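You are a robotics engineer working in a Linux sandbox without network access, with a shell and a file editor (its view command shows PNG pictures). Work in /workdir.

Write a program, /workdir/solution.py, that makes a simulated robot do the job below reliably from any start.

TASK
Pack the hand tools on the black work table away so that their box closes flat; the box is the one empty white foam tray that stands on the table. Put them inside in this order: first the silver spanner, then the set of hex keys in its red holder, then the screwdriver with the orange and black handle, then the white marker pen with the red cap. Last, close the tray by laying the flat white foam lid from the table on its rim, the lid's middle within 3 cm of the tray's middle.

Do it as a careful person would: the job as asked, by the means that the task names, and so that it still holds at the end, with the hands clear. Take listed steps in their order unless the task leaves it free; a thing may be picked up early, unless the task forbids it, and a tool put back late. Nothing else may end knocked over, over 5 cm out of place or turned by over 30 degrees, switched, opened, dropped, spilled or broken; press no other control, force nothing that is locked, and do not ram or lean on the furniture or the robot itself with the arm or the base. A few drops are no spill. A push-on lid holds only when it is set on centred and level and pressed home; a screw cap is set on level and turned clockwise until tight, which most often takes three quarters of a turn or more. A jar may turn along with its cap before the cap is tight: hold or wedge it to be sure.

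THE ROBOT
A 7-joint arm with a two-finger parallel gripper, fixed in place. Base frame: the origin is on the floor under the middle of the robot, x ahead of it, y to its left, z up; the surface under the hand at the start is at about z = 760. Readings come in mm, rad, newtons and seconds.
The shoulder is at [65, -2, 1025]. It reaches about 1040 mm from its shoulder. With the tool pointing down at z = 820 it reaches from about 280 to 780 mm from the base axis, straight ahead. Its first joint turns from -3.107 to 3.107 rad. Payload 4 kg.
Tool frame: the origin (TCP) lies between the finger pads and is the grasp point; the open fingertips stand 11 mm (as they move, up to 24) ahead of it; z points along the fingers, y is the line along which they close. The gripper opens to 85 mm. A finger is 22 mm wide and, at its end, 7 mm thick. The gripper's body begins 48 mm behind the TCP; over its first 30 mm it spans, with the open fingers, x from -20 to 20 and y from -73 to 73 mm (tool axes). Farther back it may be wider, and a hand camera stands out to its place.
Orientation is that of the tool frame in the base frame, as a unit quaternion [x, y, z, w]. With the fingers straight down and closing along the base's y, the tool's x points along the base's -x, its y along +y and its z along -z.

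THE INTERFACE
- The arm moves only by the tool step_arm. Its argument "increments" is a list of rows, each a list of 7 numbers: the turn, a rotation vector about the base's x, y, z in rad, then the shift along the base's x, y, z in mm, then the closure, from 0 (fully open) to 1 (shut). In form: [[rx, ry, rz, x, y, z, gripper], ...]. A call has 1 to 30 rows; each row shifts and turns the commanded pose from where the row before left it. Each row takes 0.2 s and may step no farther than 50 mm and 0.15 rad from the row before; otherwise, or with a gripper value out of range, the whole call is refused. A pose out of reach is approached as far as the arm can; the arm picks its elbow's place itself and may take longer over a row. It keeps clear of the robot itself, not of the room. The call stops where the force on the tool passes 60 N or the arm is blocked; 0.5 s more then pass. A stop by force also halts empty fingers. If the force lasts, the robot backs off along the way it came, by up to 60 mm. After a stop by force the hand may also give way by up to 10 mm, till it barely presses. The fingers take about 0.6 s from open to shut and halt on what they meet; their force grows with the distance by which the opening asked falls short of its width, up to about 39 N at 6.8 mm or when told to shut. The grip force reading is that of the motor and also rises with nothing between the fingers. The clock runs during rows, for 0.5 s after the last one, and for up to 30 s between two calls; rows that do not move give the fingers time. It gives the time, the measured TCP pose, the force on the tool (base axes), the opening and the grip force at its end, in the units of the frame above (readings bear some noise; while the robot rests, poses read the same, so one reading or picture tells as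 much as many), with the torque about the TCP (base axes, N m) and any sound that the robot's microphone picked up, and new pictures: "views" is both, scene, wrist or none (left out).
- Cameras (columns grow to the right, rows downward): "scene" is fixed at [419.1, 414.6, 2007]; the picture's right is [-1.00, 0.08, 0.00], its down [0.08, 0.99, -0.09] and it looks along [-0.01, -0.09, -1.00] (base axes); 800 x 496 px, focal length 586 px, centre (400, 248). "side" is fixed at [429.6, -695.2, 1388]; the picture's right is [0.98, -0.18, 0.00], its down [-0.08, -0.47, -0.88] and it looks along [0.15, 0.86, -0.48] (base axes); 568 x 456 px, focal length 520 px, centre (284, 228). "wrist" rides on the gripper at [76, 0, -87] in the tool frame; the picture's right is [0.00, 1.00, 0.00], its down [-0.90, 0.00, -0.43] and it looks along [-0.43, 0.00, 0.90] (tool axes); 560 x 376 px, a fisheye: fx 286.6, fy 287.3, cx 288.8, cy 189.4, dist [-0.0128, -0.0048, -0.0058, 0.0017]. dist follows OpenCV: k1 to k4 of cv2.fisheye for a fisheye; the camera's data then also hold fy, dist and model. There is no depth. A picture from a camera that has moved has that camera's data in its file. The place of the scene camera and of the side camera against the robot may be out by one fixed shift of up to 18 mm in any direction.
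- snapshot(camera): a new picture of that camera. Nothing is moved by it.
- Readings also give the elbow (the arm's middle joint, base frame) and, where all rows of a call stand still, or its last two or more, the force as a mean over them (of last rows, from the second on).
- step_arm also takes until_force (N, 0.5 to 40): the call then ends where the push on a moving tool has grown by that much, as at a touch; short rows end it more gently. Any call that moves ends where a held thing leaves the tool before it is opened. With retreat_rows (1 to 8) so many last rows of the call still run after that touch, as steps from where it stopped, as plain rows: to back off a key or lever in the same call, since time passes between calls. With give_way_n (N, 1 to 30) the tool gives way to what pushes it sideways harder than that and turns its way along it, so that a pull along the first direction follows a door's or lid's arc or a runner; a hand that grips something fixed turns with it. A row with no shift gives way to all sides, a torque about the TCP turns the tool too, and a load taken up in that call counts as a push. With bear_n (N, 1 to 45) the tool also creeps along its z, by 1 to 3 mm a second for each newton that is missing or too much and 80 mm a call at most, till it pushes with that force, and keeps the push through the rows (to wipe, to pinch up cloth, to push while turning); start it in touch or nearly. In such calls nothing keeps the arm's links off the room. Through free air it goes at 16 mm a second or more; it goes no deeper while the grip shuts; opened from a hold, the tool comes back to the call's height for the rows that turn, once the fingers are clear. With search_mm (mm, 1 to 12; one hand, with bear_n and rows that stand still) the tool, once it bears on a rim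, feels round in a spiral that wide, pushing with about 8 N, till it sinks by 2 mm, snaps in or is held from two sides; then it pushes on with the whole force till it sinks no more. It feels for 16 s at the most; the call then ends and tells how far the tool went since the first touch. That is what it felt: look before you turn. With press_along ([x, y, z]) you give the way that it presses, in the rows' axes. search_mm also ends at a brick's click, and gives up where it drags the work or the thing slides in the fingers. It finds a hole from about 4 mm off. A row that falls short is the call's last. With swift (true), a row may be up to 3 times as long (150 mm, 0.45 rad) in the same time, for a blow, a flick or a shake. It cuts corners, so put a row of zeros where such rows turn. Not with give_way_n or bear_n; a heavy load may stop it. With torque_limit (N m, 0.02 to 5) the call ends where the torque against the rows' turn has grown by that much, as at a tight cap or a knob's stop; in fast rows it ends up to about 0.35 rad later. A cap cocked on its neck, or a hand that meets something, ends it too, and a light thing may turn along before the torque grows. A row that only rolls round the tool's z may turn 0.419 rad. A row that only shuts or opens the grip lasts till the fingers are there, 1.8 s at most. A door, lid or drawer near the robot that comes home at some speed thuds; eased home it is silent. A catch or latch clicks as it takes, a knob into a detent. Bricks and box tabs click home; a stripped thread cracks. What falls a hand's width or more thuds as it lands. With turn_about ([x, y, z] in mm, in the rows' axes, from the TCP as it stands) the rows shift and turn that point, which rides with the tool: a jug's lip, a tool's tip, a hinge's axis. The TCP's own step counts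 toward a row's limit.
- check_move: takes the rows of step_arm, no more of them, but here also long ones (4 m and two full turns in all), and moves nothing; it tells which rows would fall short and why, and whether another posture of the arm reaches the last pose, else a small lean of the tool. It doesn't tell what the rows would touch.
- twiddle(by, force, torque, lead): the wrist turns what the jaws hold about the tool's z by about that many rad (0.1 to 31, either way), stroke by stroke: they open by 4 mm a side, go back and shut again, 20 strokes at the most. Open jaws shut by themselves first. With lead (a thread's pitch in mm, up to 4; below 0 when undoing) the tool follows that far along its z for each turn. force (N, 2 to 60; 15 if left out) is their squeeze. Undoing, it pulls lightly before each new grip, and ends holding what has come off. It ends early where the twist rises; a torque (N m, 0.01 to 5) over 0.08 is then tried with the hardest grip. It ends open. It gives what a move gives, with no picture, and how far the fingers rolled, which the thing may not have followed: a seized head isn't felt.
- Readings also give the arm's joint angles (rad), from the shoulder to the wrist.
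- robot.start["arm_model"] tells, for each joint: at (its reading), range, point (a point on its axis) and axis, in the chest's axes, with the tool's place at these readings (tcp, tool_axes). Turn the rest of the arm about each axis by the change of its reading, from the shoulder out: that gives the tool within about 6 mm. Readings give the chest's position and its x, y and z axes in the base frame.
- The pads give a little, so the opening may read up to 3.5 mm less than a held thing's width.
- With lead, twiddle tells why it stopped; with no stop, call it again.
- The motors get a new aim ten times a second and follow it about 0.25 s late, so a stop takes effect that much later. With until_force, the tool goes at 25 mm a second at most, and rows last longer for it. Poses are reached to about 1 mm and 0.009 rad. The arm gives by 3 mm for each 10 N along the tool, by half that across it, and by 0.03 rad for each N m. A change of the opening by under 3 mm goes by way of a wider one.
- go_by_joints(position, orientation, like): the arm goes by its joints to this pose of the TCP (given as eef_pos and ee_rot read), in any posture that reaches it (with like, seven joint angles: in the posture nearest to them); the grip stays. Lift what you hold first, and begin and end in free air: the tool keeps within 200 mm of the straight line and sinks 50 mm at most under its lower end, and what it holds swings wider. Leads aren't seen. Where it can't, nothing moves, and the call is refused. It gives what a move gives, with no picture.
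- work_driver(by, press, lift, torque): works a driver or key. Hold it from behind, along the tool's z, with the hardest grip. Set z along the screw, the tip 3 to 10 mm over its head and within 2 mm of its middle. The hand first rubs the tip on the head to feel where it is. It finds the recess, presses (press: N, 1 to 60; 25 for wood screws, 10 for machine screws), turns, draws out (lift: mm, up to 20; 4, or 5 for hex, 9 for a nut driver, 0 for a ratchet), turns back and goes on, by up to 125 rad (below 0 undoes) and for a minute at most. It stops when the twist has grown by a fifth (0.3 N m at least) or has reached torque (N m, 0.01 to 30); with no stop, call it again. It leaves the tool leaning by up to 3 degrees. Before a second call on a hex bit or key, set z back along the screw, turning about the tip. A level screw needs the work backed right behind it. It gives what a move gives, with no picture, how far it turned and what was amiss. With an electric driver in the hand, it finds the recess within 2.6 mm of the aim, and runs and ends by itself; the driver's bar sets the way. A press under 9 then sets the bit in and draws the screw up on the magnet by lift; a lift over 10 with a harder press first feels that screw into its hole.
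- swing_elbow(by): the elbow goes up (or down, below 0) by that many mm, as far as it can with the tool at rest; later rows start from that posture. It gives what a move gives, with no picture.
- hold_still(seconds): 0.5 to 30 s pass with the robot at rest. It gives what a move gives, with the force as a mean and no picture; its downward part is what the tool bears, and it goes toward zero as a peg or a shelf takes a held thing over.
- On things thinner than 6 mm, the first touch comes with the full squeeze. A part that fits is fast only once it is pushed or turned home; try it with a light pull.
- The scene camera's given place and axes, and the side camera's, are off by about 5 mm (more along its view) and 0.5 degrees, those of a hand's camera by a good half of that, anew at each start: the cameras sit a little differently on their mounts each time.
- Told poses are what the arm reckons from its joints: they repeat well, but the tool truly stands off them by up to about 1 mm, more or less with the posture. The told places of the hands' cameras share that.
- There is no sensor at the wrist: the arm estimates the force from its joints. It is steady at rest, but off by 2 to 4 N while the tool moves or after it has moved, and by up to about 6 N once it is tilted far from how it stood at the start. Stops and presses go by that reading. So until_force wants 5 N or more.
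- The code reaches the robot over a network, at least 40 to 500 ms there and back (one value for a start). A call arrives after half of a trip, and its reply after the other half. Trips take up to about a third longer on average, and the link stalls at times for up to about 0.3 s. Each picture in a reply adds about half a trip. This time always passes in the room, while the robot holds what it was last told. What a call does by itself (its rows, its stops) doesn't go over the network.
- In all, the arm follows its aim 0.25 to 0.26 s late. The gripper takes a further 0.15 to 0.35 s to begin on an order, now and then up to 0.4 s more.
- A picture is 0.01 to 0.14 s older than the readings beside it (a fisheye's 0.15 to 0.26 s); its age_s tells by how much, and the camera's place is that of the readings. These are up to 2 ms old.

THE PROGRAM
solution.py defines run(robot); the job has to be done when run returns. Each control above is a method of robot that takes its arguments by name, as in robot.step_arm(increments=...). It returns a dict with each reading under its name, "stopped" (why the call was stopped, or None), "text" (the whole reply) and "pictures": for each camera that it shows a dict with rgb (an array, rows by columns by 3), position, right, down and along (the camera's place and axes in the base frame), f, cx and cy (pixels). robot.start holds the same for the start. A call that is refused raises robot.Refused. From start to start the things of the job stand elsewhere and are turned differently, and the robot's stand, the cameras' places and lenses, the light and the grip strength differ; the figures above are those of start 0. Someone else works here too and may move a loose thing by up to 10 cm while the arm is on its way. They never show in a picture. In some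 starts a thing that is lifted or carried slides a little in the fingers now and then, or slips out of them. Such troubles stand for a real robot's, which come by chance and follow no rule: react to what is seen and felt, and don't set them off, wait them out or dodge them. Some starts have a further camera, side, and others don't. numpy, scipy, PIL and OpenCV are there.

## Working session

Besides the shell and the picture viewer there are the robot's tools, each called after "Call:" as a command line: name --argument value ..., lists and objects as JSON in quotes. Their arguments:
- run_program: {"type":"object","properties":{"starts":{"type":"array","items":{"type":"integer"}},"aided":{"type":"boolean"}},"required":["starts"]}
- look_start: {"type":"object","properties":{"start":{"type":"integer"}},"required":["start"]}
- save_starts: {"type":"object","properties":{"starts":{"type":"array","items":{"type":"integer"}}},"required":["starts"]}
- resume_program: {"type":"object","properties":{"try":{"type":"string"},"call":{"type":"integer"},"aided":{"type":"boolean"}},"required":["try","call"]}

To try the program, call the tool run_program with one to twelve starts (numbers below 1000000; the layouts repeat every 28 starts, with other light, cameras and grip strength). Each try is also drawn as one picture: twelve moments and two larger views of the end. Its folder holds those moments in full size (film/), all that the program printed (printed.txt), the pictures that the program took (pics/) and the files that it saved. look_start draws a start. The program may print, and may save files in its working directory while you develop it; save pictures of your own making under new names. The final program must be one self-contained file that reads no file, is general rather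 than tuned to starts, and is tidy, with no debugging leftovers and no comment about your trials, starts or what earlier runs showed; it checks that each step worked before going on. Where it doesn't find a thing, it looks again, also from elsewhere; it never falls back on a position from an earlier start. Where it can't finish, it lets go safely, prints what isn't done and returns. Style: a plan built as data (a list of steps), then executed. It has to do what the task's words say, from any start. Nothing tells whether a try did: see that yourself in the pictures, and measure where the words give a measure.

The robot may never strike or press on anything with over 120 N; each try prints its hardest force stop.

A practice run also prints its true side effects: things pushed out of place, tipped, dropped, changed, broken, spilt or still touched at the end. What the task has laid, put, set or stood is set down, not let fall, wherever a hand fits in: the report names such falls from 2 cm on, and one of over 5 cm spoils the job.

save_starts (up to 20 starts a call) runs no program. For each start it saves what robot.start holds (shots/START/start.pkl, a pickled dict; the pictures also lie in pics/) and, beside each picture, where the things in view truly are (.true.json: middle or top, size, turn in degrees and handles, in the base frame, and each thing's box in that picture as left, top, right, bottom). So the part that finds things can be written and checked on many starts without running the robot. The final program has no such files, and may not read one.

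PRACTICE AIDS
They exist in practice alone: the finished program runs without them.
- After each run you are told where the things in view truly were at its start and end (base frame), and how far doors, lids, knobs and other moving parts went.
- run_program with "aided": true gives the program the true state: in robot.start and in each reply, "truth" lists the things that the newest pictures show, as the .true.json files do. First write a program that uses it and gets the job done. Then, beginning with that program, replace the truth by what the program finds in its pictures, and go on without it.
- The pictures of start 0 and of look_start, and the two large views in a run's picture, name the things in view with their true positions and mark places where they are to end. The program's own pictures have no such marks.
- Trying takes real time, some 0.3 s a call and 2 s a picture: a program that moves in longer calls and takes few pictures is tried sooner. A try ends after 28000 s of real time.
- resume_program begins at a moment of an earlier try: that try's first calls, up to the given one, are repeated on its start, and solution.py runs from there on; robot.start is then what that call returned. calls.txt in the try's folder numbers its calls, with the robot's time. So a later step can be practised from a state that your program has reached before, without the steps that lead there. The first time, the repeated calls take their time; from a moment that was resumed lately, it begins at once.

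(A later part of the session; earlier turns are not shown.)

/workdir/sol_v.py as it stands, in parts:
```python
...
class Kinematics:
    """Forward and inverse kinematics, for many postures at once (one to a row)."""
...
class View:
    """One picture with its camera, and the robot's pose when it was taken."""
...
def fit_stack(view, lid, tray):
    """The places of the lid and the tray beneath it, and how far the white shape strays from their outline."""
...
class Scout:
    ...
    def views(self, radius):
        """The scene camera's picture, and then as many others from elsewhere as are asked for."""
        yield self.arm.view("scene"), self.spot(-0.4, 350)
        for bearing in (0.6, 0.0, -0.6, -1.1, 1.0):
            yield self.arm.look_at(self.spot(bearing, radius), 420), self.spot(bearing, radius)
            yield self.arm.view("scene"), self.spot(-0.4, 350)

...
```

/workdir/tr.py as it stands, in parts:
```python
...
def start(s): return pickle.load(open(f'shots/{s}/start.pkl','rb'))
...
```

```bash
cd /workdir && cat src/c_vis.py
```

```text
# ---------------------------------------------------------------- seeing

class View:
    """One picture with its camera, and the robot's pose when it was taken."""

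    def __init__(self, picture, reading, kinematics, load=None):
        self.camera, self.reading, self.kinematics, self.load = picture, reading, kinematics, load
        self.eye = np.array(picture["position"], float)
        self.on_hand = picture.get("model") == "fisheye"

    def project(self, points):
        cam = self.camera
        x, y, z = ((points - self.eye) @ np.array(cam[axis]) for axis in ("right", "down", "along"))
        if self.on_hand:
            radius = np.hypot(x, y) + 1e-9
            angle = np.minimum(np.arctan2(radius, z), 1.6)
            scale = angle * np.polyval([*cam["dist"][::-1], 1.0], angle ** 2) / radius
        else:
            scale = 1 / np.maximum(z, 1.0)
        return np.stack([cam["cx"] + cam["f"] * scale * x, cam["cy"] + cam.get("fy", cam["f"]) * scale * y], -1)

    def sample(self, image, points):
        """The image's values where a two-dimensional array of base-frame points shows."""
        return cv2.remap(image, self.project(points).astype(np.float32), None, cv2.INTER_LINEAR)

    @cached_property
    def colour(self):
        """The picture with its colour cast taken out."""
        rgb = self.camera["rgb"].astype(np.float32) + 1
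        pixels = rgb[::4, ::4].reshape(-1, 3)
        tints = np.log(pixels[(pixels.min(1) > 30) & (pixels.max(1) < 250)])
        tints -= tints.mean(1, keepdims=True)
        cast = np.zeros(3, np.float32)
        for width in (0.2, 0.12, 0.08):
            near = np.linalg.norm(tints - cast, axis=1) < width
            if near.any():
                cast = np.median(tints[near], 0)
        return rgb / np.exp(cast)

    @cached_property
    def grey(self):
        return self.colour.mean(2)

    @cached_property
    def clear(self):
        """One where the picture shows the room, zero where the robot or the lens's rim hides it."""
        mask = np.ones(self.grey.shape, np.float32)
        pos, rot = np.array(self.reading["eef_pos"]), Rotation.from_quat(self.reading["ee_rot"]).as_matrix()
        fingers, body = hand_boxes(self.reading["gripper_width"])
        pad = np.array([-1, 1]) * (2 if self.on_hand else 22)
        shapes = [lattice(*(np.reshape(box, (3, 2)) + pad)) @ rot.T + pos
                  for box in (fingers if self.on_hand else fingers + body)]
        if self.load is not None:
            shapes.append((self.load[:, None] + lattice(pad, pad, pad)).reshape(-1, 3) @ rot.T + pos)
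        if self.on_hand:
            rows, columns = np.indices(mask.shape)
            mask[np.hypot(columns - mask.shape[1] / 2, rows - mask.shape[0] / 2) > 0.5 * mask.shape[1]] = 0
        else:
            joints = self.kinematics.forward(np.array([self.reading["joint angles"]]))[2][0]
            chain = [joints[0] - 150 * UP, *joints[[1, 3, 5, 6]]]
            ball = lattice(*[[-1, -0.4, 0.4, 1]] * 3)
            ball *= 72 / np.linalg.norm(ball, axis=1, keepdims=True)
            shapes += [np.concatenate([a + ball, b + ball]) for a, b in zip(chain, chain[1:])]
        for shape in shapes:
            self.blot_out(mask, shape)
        return mask

    def blot_out(self, mask, shape):
        corners = np.clip(self.project(shape), -5000, 5000).astype(np.int32)
        cv2.fillConvexPoly(mask, cv2.convexHull(corners), 0)

    @cached_property
    def greyness(self):
        smooth = cv2.GaussianBlur(self.colour, (0, 0), 0.7)
        return smooth.min(2) / smooth.max(2)

    @cached_property
    def white(self):
        level = cv2.threshold(np.clip(self.colour.min(2), 0, 255).astype(np.uint8), 0, 255, cv2.THRESH_OTSU)[0]
        level = np.clip(level, 110, 135)
        return (ramp(self.grey, level - 20, level + 20) * ramp(self.greyness, 0.78, 0.86)).astype(np.float32)

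    @cached_property
    def green(self):
        r, g, b = cv2.split(cv2.GaussianBlur(self.colour, (0, 0), 0.8))
        return (ramp(g / b, 1.12, 1.3) * ramp(g / r, 0.97, 1.04)).astype(np.float32)


class TopView:
    """A square of a view, redrawn as seen from above at one height, with its colour classes."""

    def __init__(self, view, centre, half, z, step, on_foam=False):
        self.view, self.z, self.step, self.on_foam = view, z, step, on_foam
        self.origin = np.asarray(centre[:2]) - half
        line = np.arange(0, 2 * half, step)
        self.xy = lattice(line, line).reshape(len(line), len(line), 2) + self.origin
        self.points = at_height(self.xy, z)
        self.clear = self.draw(view.clear)

    def draw(self, image):
        return self.view.sample(image, self.points)

    @cached_property
    def classes(self):
        view = self.view
        r, g, b = cv2.split(self.draw(view.colour) + 1)
        grey = (r + g + b) / 3
        warm = ramp((r - b) / r, 0.25, 0.45) * ramp(r - b, 15, 35)
        hue = (g - b) / np.maximum(r - b, 1)
        red = warm * ramp(hue, 0.24, 0.14)
        orange = warm * ramp(hue, 0.16, 0.26) * ramp(hue, 0.62, 0.52)
        ground = cv2.medianBlur(np.clip(grey, 1, 255).astype(np.uint8), len(self.disc(35)))
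        stands_out = ramp(grey / np.minimum(ground, 115), 1.15, 1.5)
        if self.on_foam:
            filled = cv2.morphologyEx(cv2.blur(grey, (3, 3)), cv2.MORPH_CLOSE, self.disc(14))
            shade = cv2.morphologyEx(1 - grey / filled, cv2.MORPH_CLOSE, self.disc(9))
            foam = cv2.morphologyEx(filled, cv2.MORPH_OPEN, self.disc(20)) > 115
            stands_out = np.where(ndimage.binary_dilation(foam, iterations=2), ramp(shade, 0.11, 0.2), stands_out)
        pale = stands_out * ramp(self.draw(view.greyness), 0.6, 0.75) * (1 - self.draw(view.green))
        white = self.draw(view.white)
        bare = 1 - pale if self.on_foam else (1 - pale) * (1 - white)
        found = {"red": red, "not red": 1 - red, "red-framed": self.framed(red > 0.4), "orange": orange,
                 "not orange": 1 - orange, "pale": pale, "ground": bare, "white": white,
                 "black": (1 - white) * (1 - warm), "maybe red": 0.6 + 0.4 * red}
        return {name: self.unless_hidden(image, 0.8 if name.startswith(("not", "ground")) else 0.4)
                for name, image in found.items()}

    def disc(self, radius):
        size = int(radius / self.step) * 2 + 1
        return cv2.getStructuringElement(cv2.MORPH_ELLIPSE, (size, size))

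    def unless_hidden(self, image, doubt):
        return image * self.clear + doubt * (1 - self.clear)

    def framed(self, mask):
        """The hulls of groups of patches that lie close together."""
        groups, _ = ndimage.label(cv2.dilate(mask.astype(np.uint8), self.disc(14)))
        hulls = np.zeros(mask.shape, np.float32)
        for rows, columns in ndimage.value_indices(groups * mask, ignore_value=0).values():
            cv2.fillConvexPoly(hulls, cv2.convexHull(np.column_stack([columns, rows]).astype(np.int32)), 1.0)
        return hulls

    def read(self, image, points, order=0):
        """An image's values at points of its plane, or where points at other heights show in it."""
        if points.shape[-1] == 3:
            rays = points - self.view.eye
            points = self.view.eye[:2] + rays[..., :2] * (self.z - self.view.eye[2]) / rays[..., 2:]
        cells = np.moveaxis((points - self.origin) / self.step, -1, 0)
        return ndimage.map_coordinates(image, cells, order=order, mode="constant")

    def pattern(self, tool):
        """A tool's looks as parts: (top view, image of a colour class, points that should be of that class)."""
        return [(self, self.classes[colour],
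                 np.concatenate([lattice(spread(x0, x1, 4), spread(y0, y1, 2.5)) for x0, x1, y0, y1 in patches]))
                for colour, patches in tool.looks]

    def seeds(self, image, step):
        skip = max(1, round(step / self.step))
        return self.xy[::skip, ::skip][cv2.blur(image * self.clear, (3, 3))[::skip, ::skip] > 0.3]


def laid_out(places, points):
    """Where a pattern's points lie at each place: in a plane, or in space if the places have height and slope."""
    if places.shape[1] == 3:
        return to_world(places[:, None], points)
    origin, axes = tool_frame(places)
    return origin[:, None] + points @ axes[..., :2].swapaxes(1, 2)


def match(parts, places, order=0):
    """How well a pattern fits at each place, from 0 to 1; its weakest parts count most."""
    shares = [top.read(image, laid_out(places, points), order).mean(1) for top, image, points in parts]
    return ((np.array(shares) + 1e-3) ** -2).mean(0) ** -0.5


def best_match(parts, places, steps):
    """The best place for a pattern, polished, and its fit; weak places are weeded out part by part."""
    for top, image, points in parts:
        few = points[::max(1, len(points) // 7)]
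        places = places[top.read(image, laid_out(places, few)).mean(1) > 0.08]
    if not len(places):
        return None, 0.0
    rough = match([(top, image, points[::3]) for top, image, points in parts], places)
    reverse = np.abs(wrap(places[:, 2] - places[rough.argmax(), 2])) > np.pi / 2
    leaders = places[[rough.argmax(), (rough * reverse).argmax()]]
    smooth = [(top, cv2.GaussianBlur(image, (0, 0), 1.2), points) for top, image, points in parts]
    for leader, size in product(leaders, (2, 2, 1, 1, 1, 0.5, 0.5, 0.25)):
        near = leader + size * lattice(*np.outer(steps, [0, -1, 1]))
        leader[:] = near[np.argmax(match(smooth, near, 1))]
    fits = match(parts, leaders, 1)
    return leaders[fits.argmax()], fits.max()


def find_tool(top, tool, allowed):
    """The place of a tool that lies flat in a top view, among the points that `allowed` admits, and its fit."""
    parts = top.pattern(tool)
    _, image, points = parts[0]
    seeds = top.seeds(image, 3)
    yaws = np.radians(np.arange(0, 360, 4))
    middles = seeds[allowed(seeds), None] - spin(points.mean(0), yaws)
    return best_match(parts, at_height(middles, yaws).reshape(-1, 3), [top.step, top.step, 0.02])


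def find_tool_in_space(tops, tool, allowed):
    """The place of a tool, at any height and slope, that several top views agree on, and its fit."""
    parts = [part for alike in zip(*(top.pattern(tool) for top in tops)) for part in alike]
    line = np.arange(-180, 180, 5)
    seeds = lattice(line, line, np.arange(5, TRAY_RIM + 35, 8)) + at_height(tops[0].xy.mean((0, 1)), TABLE_Z)
    for top, image, _ in parts[:len(tops)]:
        seeds = seeds[top.read(cv2.blur(image, (5, 5)), seeds) > 0.6]
    seeds = np.random.default_rng(0).permutation(seeds[allowed(seeds)])[:500]
    turns = lattice([0], [0], np.radians(np.arange(0, 360, 8)), [0], np.radians(spread(-72, 72, 12)))
    turns[:, [0, 1, 3]] -= laid_out(turns, parts[0][2]).mean(1)
    places = np.insert(seeds, [2, 3], 0, axis=1)[:, None] + turns
    place, fit = best_match(parts, places.reshape(-1, 5), [1.5, 1.5, 0.02, 2.5, 0.04])
    if fit:
        place[[0, 1, 3]] -= tool_frame(place)[1][:, 2] * tool.height / 2
    return place, fit


def find_foam(view, z, centre, half, avoid=None):
    """The rough place of a foam outline at height z, and its fit."""
    top = TopView(view, centre, half + 250, z, 6.0)
    white = top.draw(view.white)
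    within, around = top.unless_hidden(white, 0.45), top.unless_hidden(1 - white, 0.45)
    points, normals = foam_outline(18)
    parts = [(top, within, points - 9 * normals), (top, around, points + 12 * normals),
             (top, within, lattice(spread(-170, 170, 40), spread(-110, 110, 40)))]
    seeds = top.xy[::2, ::2][cv2.blur(white * top.clear, (35, 35))[::2, ::2] > 0.4]
    seeds = seeds[np.linalg.norm(seeds - centre[:2], axis=1) < half]
    if avoid is not None:
        seeds = seeds[np.linalg.norm(seeds - avoid[:2], axis=1) > 230]
    yaws = np.radians(np.arange(0, 180, 5))
    places = np.column_stack([np.repeat(seeds, len(yaws), 0), np.tile(yaws, len(seeds))])
    return best_match(parts, places, [top.step, top.step, 0.02])


def relief(view, place, z):
    """How uneven the shading inside a foam outline is: low on the flat lid, high in the open tray."""
    xs, ys = spread(-180, 180, 5), spread(-118, 118, 5)
    points = at_height(to_world(place, lattice(xs, ys)), z).reshape(len(xs), len(ys), 3)
    grey = cv2.GaussianBlur(np.log(view.sample(view.grey, points) + 1), (0, 0), 1)
    seen = cv2.erode(view.sample(view.clear, points), np.ones((9, 9))) > 0.99
    slope = np.hypot(*np.gradient(grey))
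    return float(np.percentile(slope[seen], 80)) if seen.any() else 0.0


def trace_outline(view, place, top_z, foot_z, reach):
    """Where white gives way to dark near a foam outline: points, their heights and normals."""
    points, normals = foam_outline(8)
    points, normals = to_world(place, points), spin(normals, place[2])
    side_shows = ((view.eye[:2] - points) * normals).sum(1) > 0
    heights = np.where(side_shows, foot_z, top_z)
    offsets = np.arange(-reach - 6, reach + 6, 0.5)
    lines = at_height(points[:, None] + normals[:, None] * offsets[:, None], heights[:, None])
    grey, white = view.sample(view.colour.min(2), lines), view.sample(view.white, lines)
    fall = -ndimage.gaussian_filter1d(grey, 3, axis=1, order=1)[:, 12:-12] * (1.05 - white[:, 24:])
    index = fall.argmax(1)
    rows = np.arange(len(points))
    clear = ndimage.minimum_filter1d(view.sample(view.clear, lines), 21, axis=1) > 0.99
    found = clear[rows, index + 12] & (grey[rows, index] > 1.3 * grey[rows, index + 24])
    in_sight = clear[:, len(offsets) // 2]
    return (points + normals * offsets[index + 12, None])[found], side_shows[found], in_sight.sum()


def fit_foam(view, place, top_z, foot_z):
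    """A foam outline's exact place, and the share of its visible length that bears this out.

    The height is fitted along with the place, as the cameras' distances are not exactly known.
    """
    guess = fitted = np.append(place, 0.0)
    for reach, slack in ((24, 4.0), (12, 2.0), (7, 1.0)):
        lift = fitted[3]
        points, side_shows, in_sight = trace_outline(view, fitted[:3], top_z + lift, foot_z + lift, reach)
        if len(points) < 25:
            return place, 0.0
        weight = np.where(side_shows, 0.3, 1.0)
        slant = (view.eye[:2] - points) / (view.eye[2] - top_z)

        def misses(trial):
            local = to_local(trial[:3], points + slant * (trial[3] - lift))
            return np.append(weight * outside(local, FOAM_HALF, FOAM_CORNER), [0.02, 0.02, 0.02, 0.1] * (trial - guess))

        bounds = np.array([np.inf, np.inf, np.inf, 12 if view.on_hand else 35])
        fitted = optimize.least_squares(misses, fitted, loss="cauchy", f_scale=slack, x_scale=[1, 1, 0.01, 1],
                                        bounds=(-bounds, bounds)).x
    return fitted[:3], float((np.abs(misses(fitted)[:-4]) < 3).sum() / max(in_sight, 50))


def fit_stack(view, lid, tray):
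    """The places of the lid and the tray beneath it, and how far the white shape strays from their outline."""
    z = TABLE_Z + TRAY_RIM + LID_THICK
    top = TopView(view, tray, 480, z, 2.0)
    seen, white = ndimage.binary_erosion(top.clear > 0.99, iterations=3), top.draw(view.white)
    depths = (spread(TABLE_Z + TRAY_LEDGE, TABLE_Z, 33) - z)[:, None, None]
    guess = np.concatenate([lid, tray, [0.0]])

    def distances(trial, xy):
        """From what has to be white, and from what may be: the tray's sides and hollow can lie in shade."""
        slant = (view.eye[:2] - xy) / (view.eye[2] - z)
        to_lid, to_tray = off_foam(trial[:3], xy + slant * trial[6]), off_foam(trial[3:6], xy + slant * (depths + trial[6]))
        return np.minimum(to_lid, np.abs(to_tray[0] + 9) - 9), np.minimum(to_lid, to_tray.min(0))

    def fit(start, chosen, blur):
        xy, found = top.xy[chosen], cv2.GaussianBlur(white, (0, 0), blur / 4)[chosen]

        def misses(trial):
            least, most = (ramp(distance, blur, -blur) for distance in distances(trial, xy))
            pull = 30 * np.arcsinh([0.1, 0.1, 10, 8, 8, 1200, 8] * (trial - guess) / 30)
            return np.append(found - np.clip(found, least, most), pull / blur ** 2)

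        return optimize.least_squares(misses, start, x_scale=[1, 1, 0.01, 1, 1, 0.01, 1], ftol=1e-4, max_nfev=40)

    sparse = seen & (np.indices(seen.shape) % 6 == 0).all(0)
    shifts = lattice([0, -70, 70], [0, -70, 70], [0])
    best = min((fit(guess + [*shift, *shift, 0], sparse, 16.0) for shift in shifts), key=lambda result: result.cost)
    least, most = distances(best.x, top.xy.reshape(-1, 2))
    band = seen & ((least > -20) & (most < 20)).reshape(seen.shape)
    best = fit(best.x, band, 3.0)
    print("  lift", best.x[6])  #DEV
    return best.x[:3], best.x[3:6], 40 * float((np.abs(best.fun[:-7]) > 0.6).mean())


def has_moved(before, after, place, z):
    """Whether a foam outline looks different in two pictures of a fixed camera."""
    first, second = (TopView(view, place, 320, z, 4.0) for view in (before, after))
    band = np.abs(outside(to_local(place, first.xy), FOAM_HALF, FOAM_CORNER) - 20) < 60
    change = np.abs(first.draw(before.white) - second.draw(after.white)) * first.clear * second.clear * band
    return ndimage.binary_opening(change > 0.75, np.ones((2, 2))).sum() * first.step ** 2 > 1200


def floor_border(view):
    """Points where the dark table hides the green floor, as seen from above the table."""
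    top = TopView(view, view.eye, 600, TABLE_Z, 2.0)
    green = cv2.GaussianBlur(top.draw(view.green), (0, 0), 1.0)
    usable = cv2.erode(top.clear * (1 - top.draw(view.white)), np.ones((9, 9))) > 0.3
    floor = (green > 0.5).astype(np.uint8)
    border = (floor > cv2.erode(floor, cv2.getStructuringElement(cv2.MORPH_CROSS, (3, 3)))) & usable
    points, to_floor = top.xy[border], np.stack(np.gradient(green), -1)[border]
    to_floor /= np.linalg.norm(to_floor, axis=1, keepdims=True) + 1e-9
    return points[(((points - view.eye[:2]) * to_floor).sum(1) > 10) & ((points * to_floor).sum(1) < -150)]


def find_edge(points):
    """The table's near edge: a place on it whose x runs along it and whose y points across the table."""
    bearings = np.radians(np.arange(-120, 120, 0.5))
    bins = np.arange(150, 650, 4.0)
    votes = np.array([np.histogram(points @ heading(bearing), bins)[0] for bearing in bearings], float)
    row, column = np.unravel_index(ndimage.uniform_filter1d(votes, 3, axis=1).argmax(), votes.shape)
    edge = at_height(heading(bearings[row]) * (bins[column] + 2), bearings[row] - np.pi / 2)
    along, across = to_local(edge, points).T
    chosen = np.abs(across) < 9
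    if chosen.sum() < 100 or np.ptp(along[chosen]) < 400:
        return None
    slope, offset = np.polyfit(along[chosen], across[chosen], 1)
    return np.append(to_world(edge, np.array([0, offset])), edge[2] + np.arctan(slope))
```

```bash
cd /workdir && cat vw.py ed.py; python3 vw.py 012_start0:15 013_start3:15 2>&1 | tail -3
```

```text
import pickle,cv2,numpy as np
def views(d):
    out=[]
    try:f=open(d+'/views.pkl','rb')
    except: return out
    while True:
        try:n,c,p,r,T=pickle.load(f)
        except EOFError:return out
        p['rgb']=cv2.imdecode(p['rgb'],1);out.append((n,c,p,r,T))
if __name__=='__main__':
    import sys;from mont import *
    ims=[]
    for a in sys.argv[1:]:
        d,_,ns=a.partition(':')
        for n,c,p,r,T in views('runs/'+d):
            if (ns=='' and c=='wrist') or str(n) in ns.split(','): ims.append(lab(p['rgb'] if c=='wrist' else cv2.resize(p['rgb'],(560,347),interpolation=cv2.INTER_AREA),n))
    save('v/a.png',mont(ims,3 if len(ims)<10 else 4,1 if len(ims)<10 else .75))
def sub(f,*pairs):
    s=open(f).read()
    for a,b in zip(pairs[::2],pairs[1::2]):
        assert s.count(a)==1,(f,a,s.count(a));s=s.replace(a,b)
    open(f,'w').write(s)
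def between(f,a,b,new):
    s=open(f).read();i=s.index(a);j=s.index(b,i) if b else len(s);open(f,'w').write(s[:i]+new+s[j:])
```

View /workdir/v/a.png

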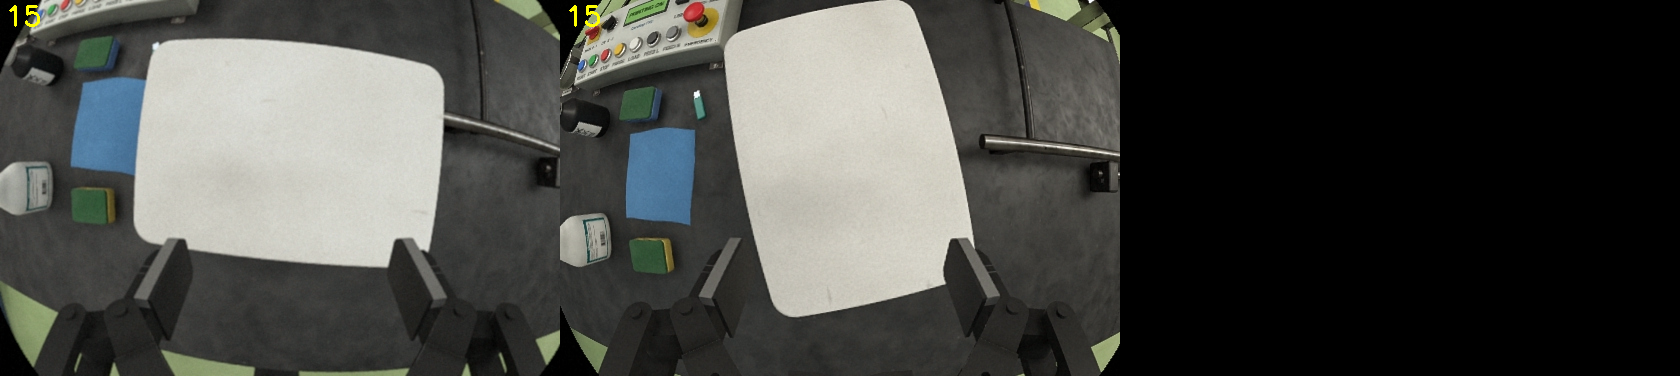

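```bash
cd /workdir && cat > t6b.py <<'E'
import sol_v
from sol_v import *;from vw import views;from tr import start;import time,sys
np.set_printoptions(precision=2,suppress=True)
k=Kinematics(start(0));P=lambda t,d=0:np.array([t[0],t[1],np.radians(t[3]-d)])
ls=optimize.least_squares
def spy(f,x,**kw):
    r=ls(f,x,**kw);print(x,'->',r.x,round(r.cost,2),r.nfev,r.status,len(r.fun),r.fun[-7:]);return r
optimize.least_squares=spy
for d in('012_start0',):
    for n,c,p,r,T in [x for x in views('runs/'+d) if x[1]=='wrist' and x[4]['foam lid'][2]>870][:3]:
        v=View(p,r,k);L,Y=P(T['foam lid']),P(T['rim of the white tray'],1);print(L,Y,v.eye)
        l,y,s=fit_stack(v,L+[8,-8,.05],Y)
E
python3 t6b.py
```

```text
[530.   573.    -0.79] [530.   573.    -0.79] [ 516.6  557.1 1239.9]
[538.   565.    -0.74 530.   573.    -0.79   0.  ] -> [531.39 572.23  -0.78 530.   573.    -0.79   3.46] 38.48 4 2 2801 [-0.   0.  -0.   0.   0.   0.   0.1]
[538.   495.    -0.74 530.   503.    -0.79   0.  ] -> [531.4  571.62  -0.78 528.95 757.15  -0.77   2.55] 48.59 8 2 2801 [-0.    0.   -0.   -0.03  0.54  0.07  0.07]
[538.   635.    -0.74 530.   643.    -0.79   0.  ] -> [531.77 571.22  -0.78 527.74 601.03  -0.78   2.22] 38.38 8 2 2801 [-0.    0.   -0.   -0.07  0.32  0.02  0.07]
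[468.   565.    -0.74 460.   573.    -0.79   0.  ] -> [530.75 572.36  -0.78 715.63 574.83  -0.81   2.63] 53.78 7 2 2801 [-0.    0.   -0.    0.54  0.06 -0.09  0.08]
[468.   495.    -0.74 460.   503.    -0.79   0.  ] -> [531.22 572.3   -0.78 745.01 813.56  -0.78   2.26] 51.95 10 2 2801 [-0.    0.   -0.    0.56  0.57  0.    0.07]
[468.   635.    -0.74 460.   643.    -0.79   0.  ] -> [530.29 574.56  -0.78 710.14 392.84  -0.78  -0.35] 55.08 10 2 2801 [-0.    0.   -0.    0.53 -0.54  0.04 -0.01]
[608.   565.    -0.74 600.   573.    -0.79   0.  ] -> [530.27 572.88  -0.78 560.34 568.71  -0.78   1.79] 38.41 10 2 2801 [-0.    0.   -0.    0.33 -0.11  0.01  0.05]
[608.   495.    -0.74 600.   503.    -0.79   0.  ] -> [531.05 571.93  -0.78 554.33 574.24  -0.78   3.18] 38.46 12 2 2801 [-0.    0.   -0.    0.3   0.04  0.02  0.09]
[608.   635.    -0.74 600.   643.    -0.79   0.  ] -> [531.73 572.82  -0.78 440.81 503.93  -0.84   2.6 ] 44.22 9 2 2801 [-0.    0.   -0.   -0.45 -0.42 -0.19  0.08]
[531.77 571.22  -0.78 527.74 601.03  -0.78   2.22] -> [531.67 572.01  -0.78 527.95 600.22  -0.78   3.22] 62.62 8 2 11275 [-0.07  0.08 -0.05 -1.74  8.93  0.51  2.59]
  lift 3.2192194464779615
```

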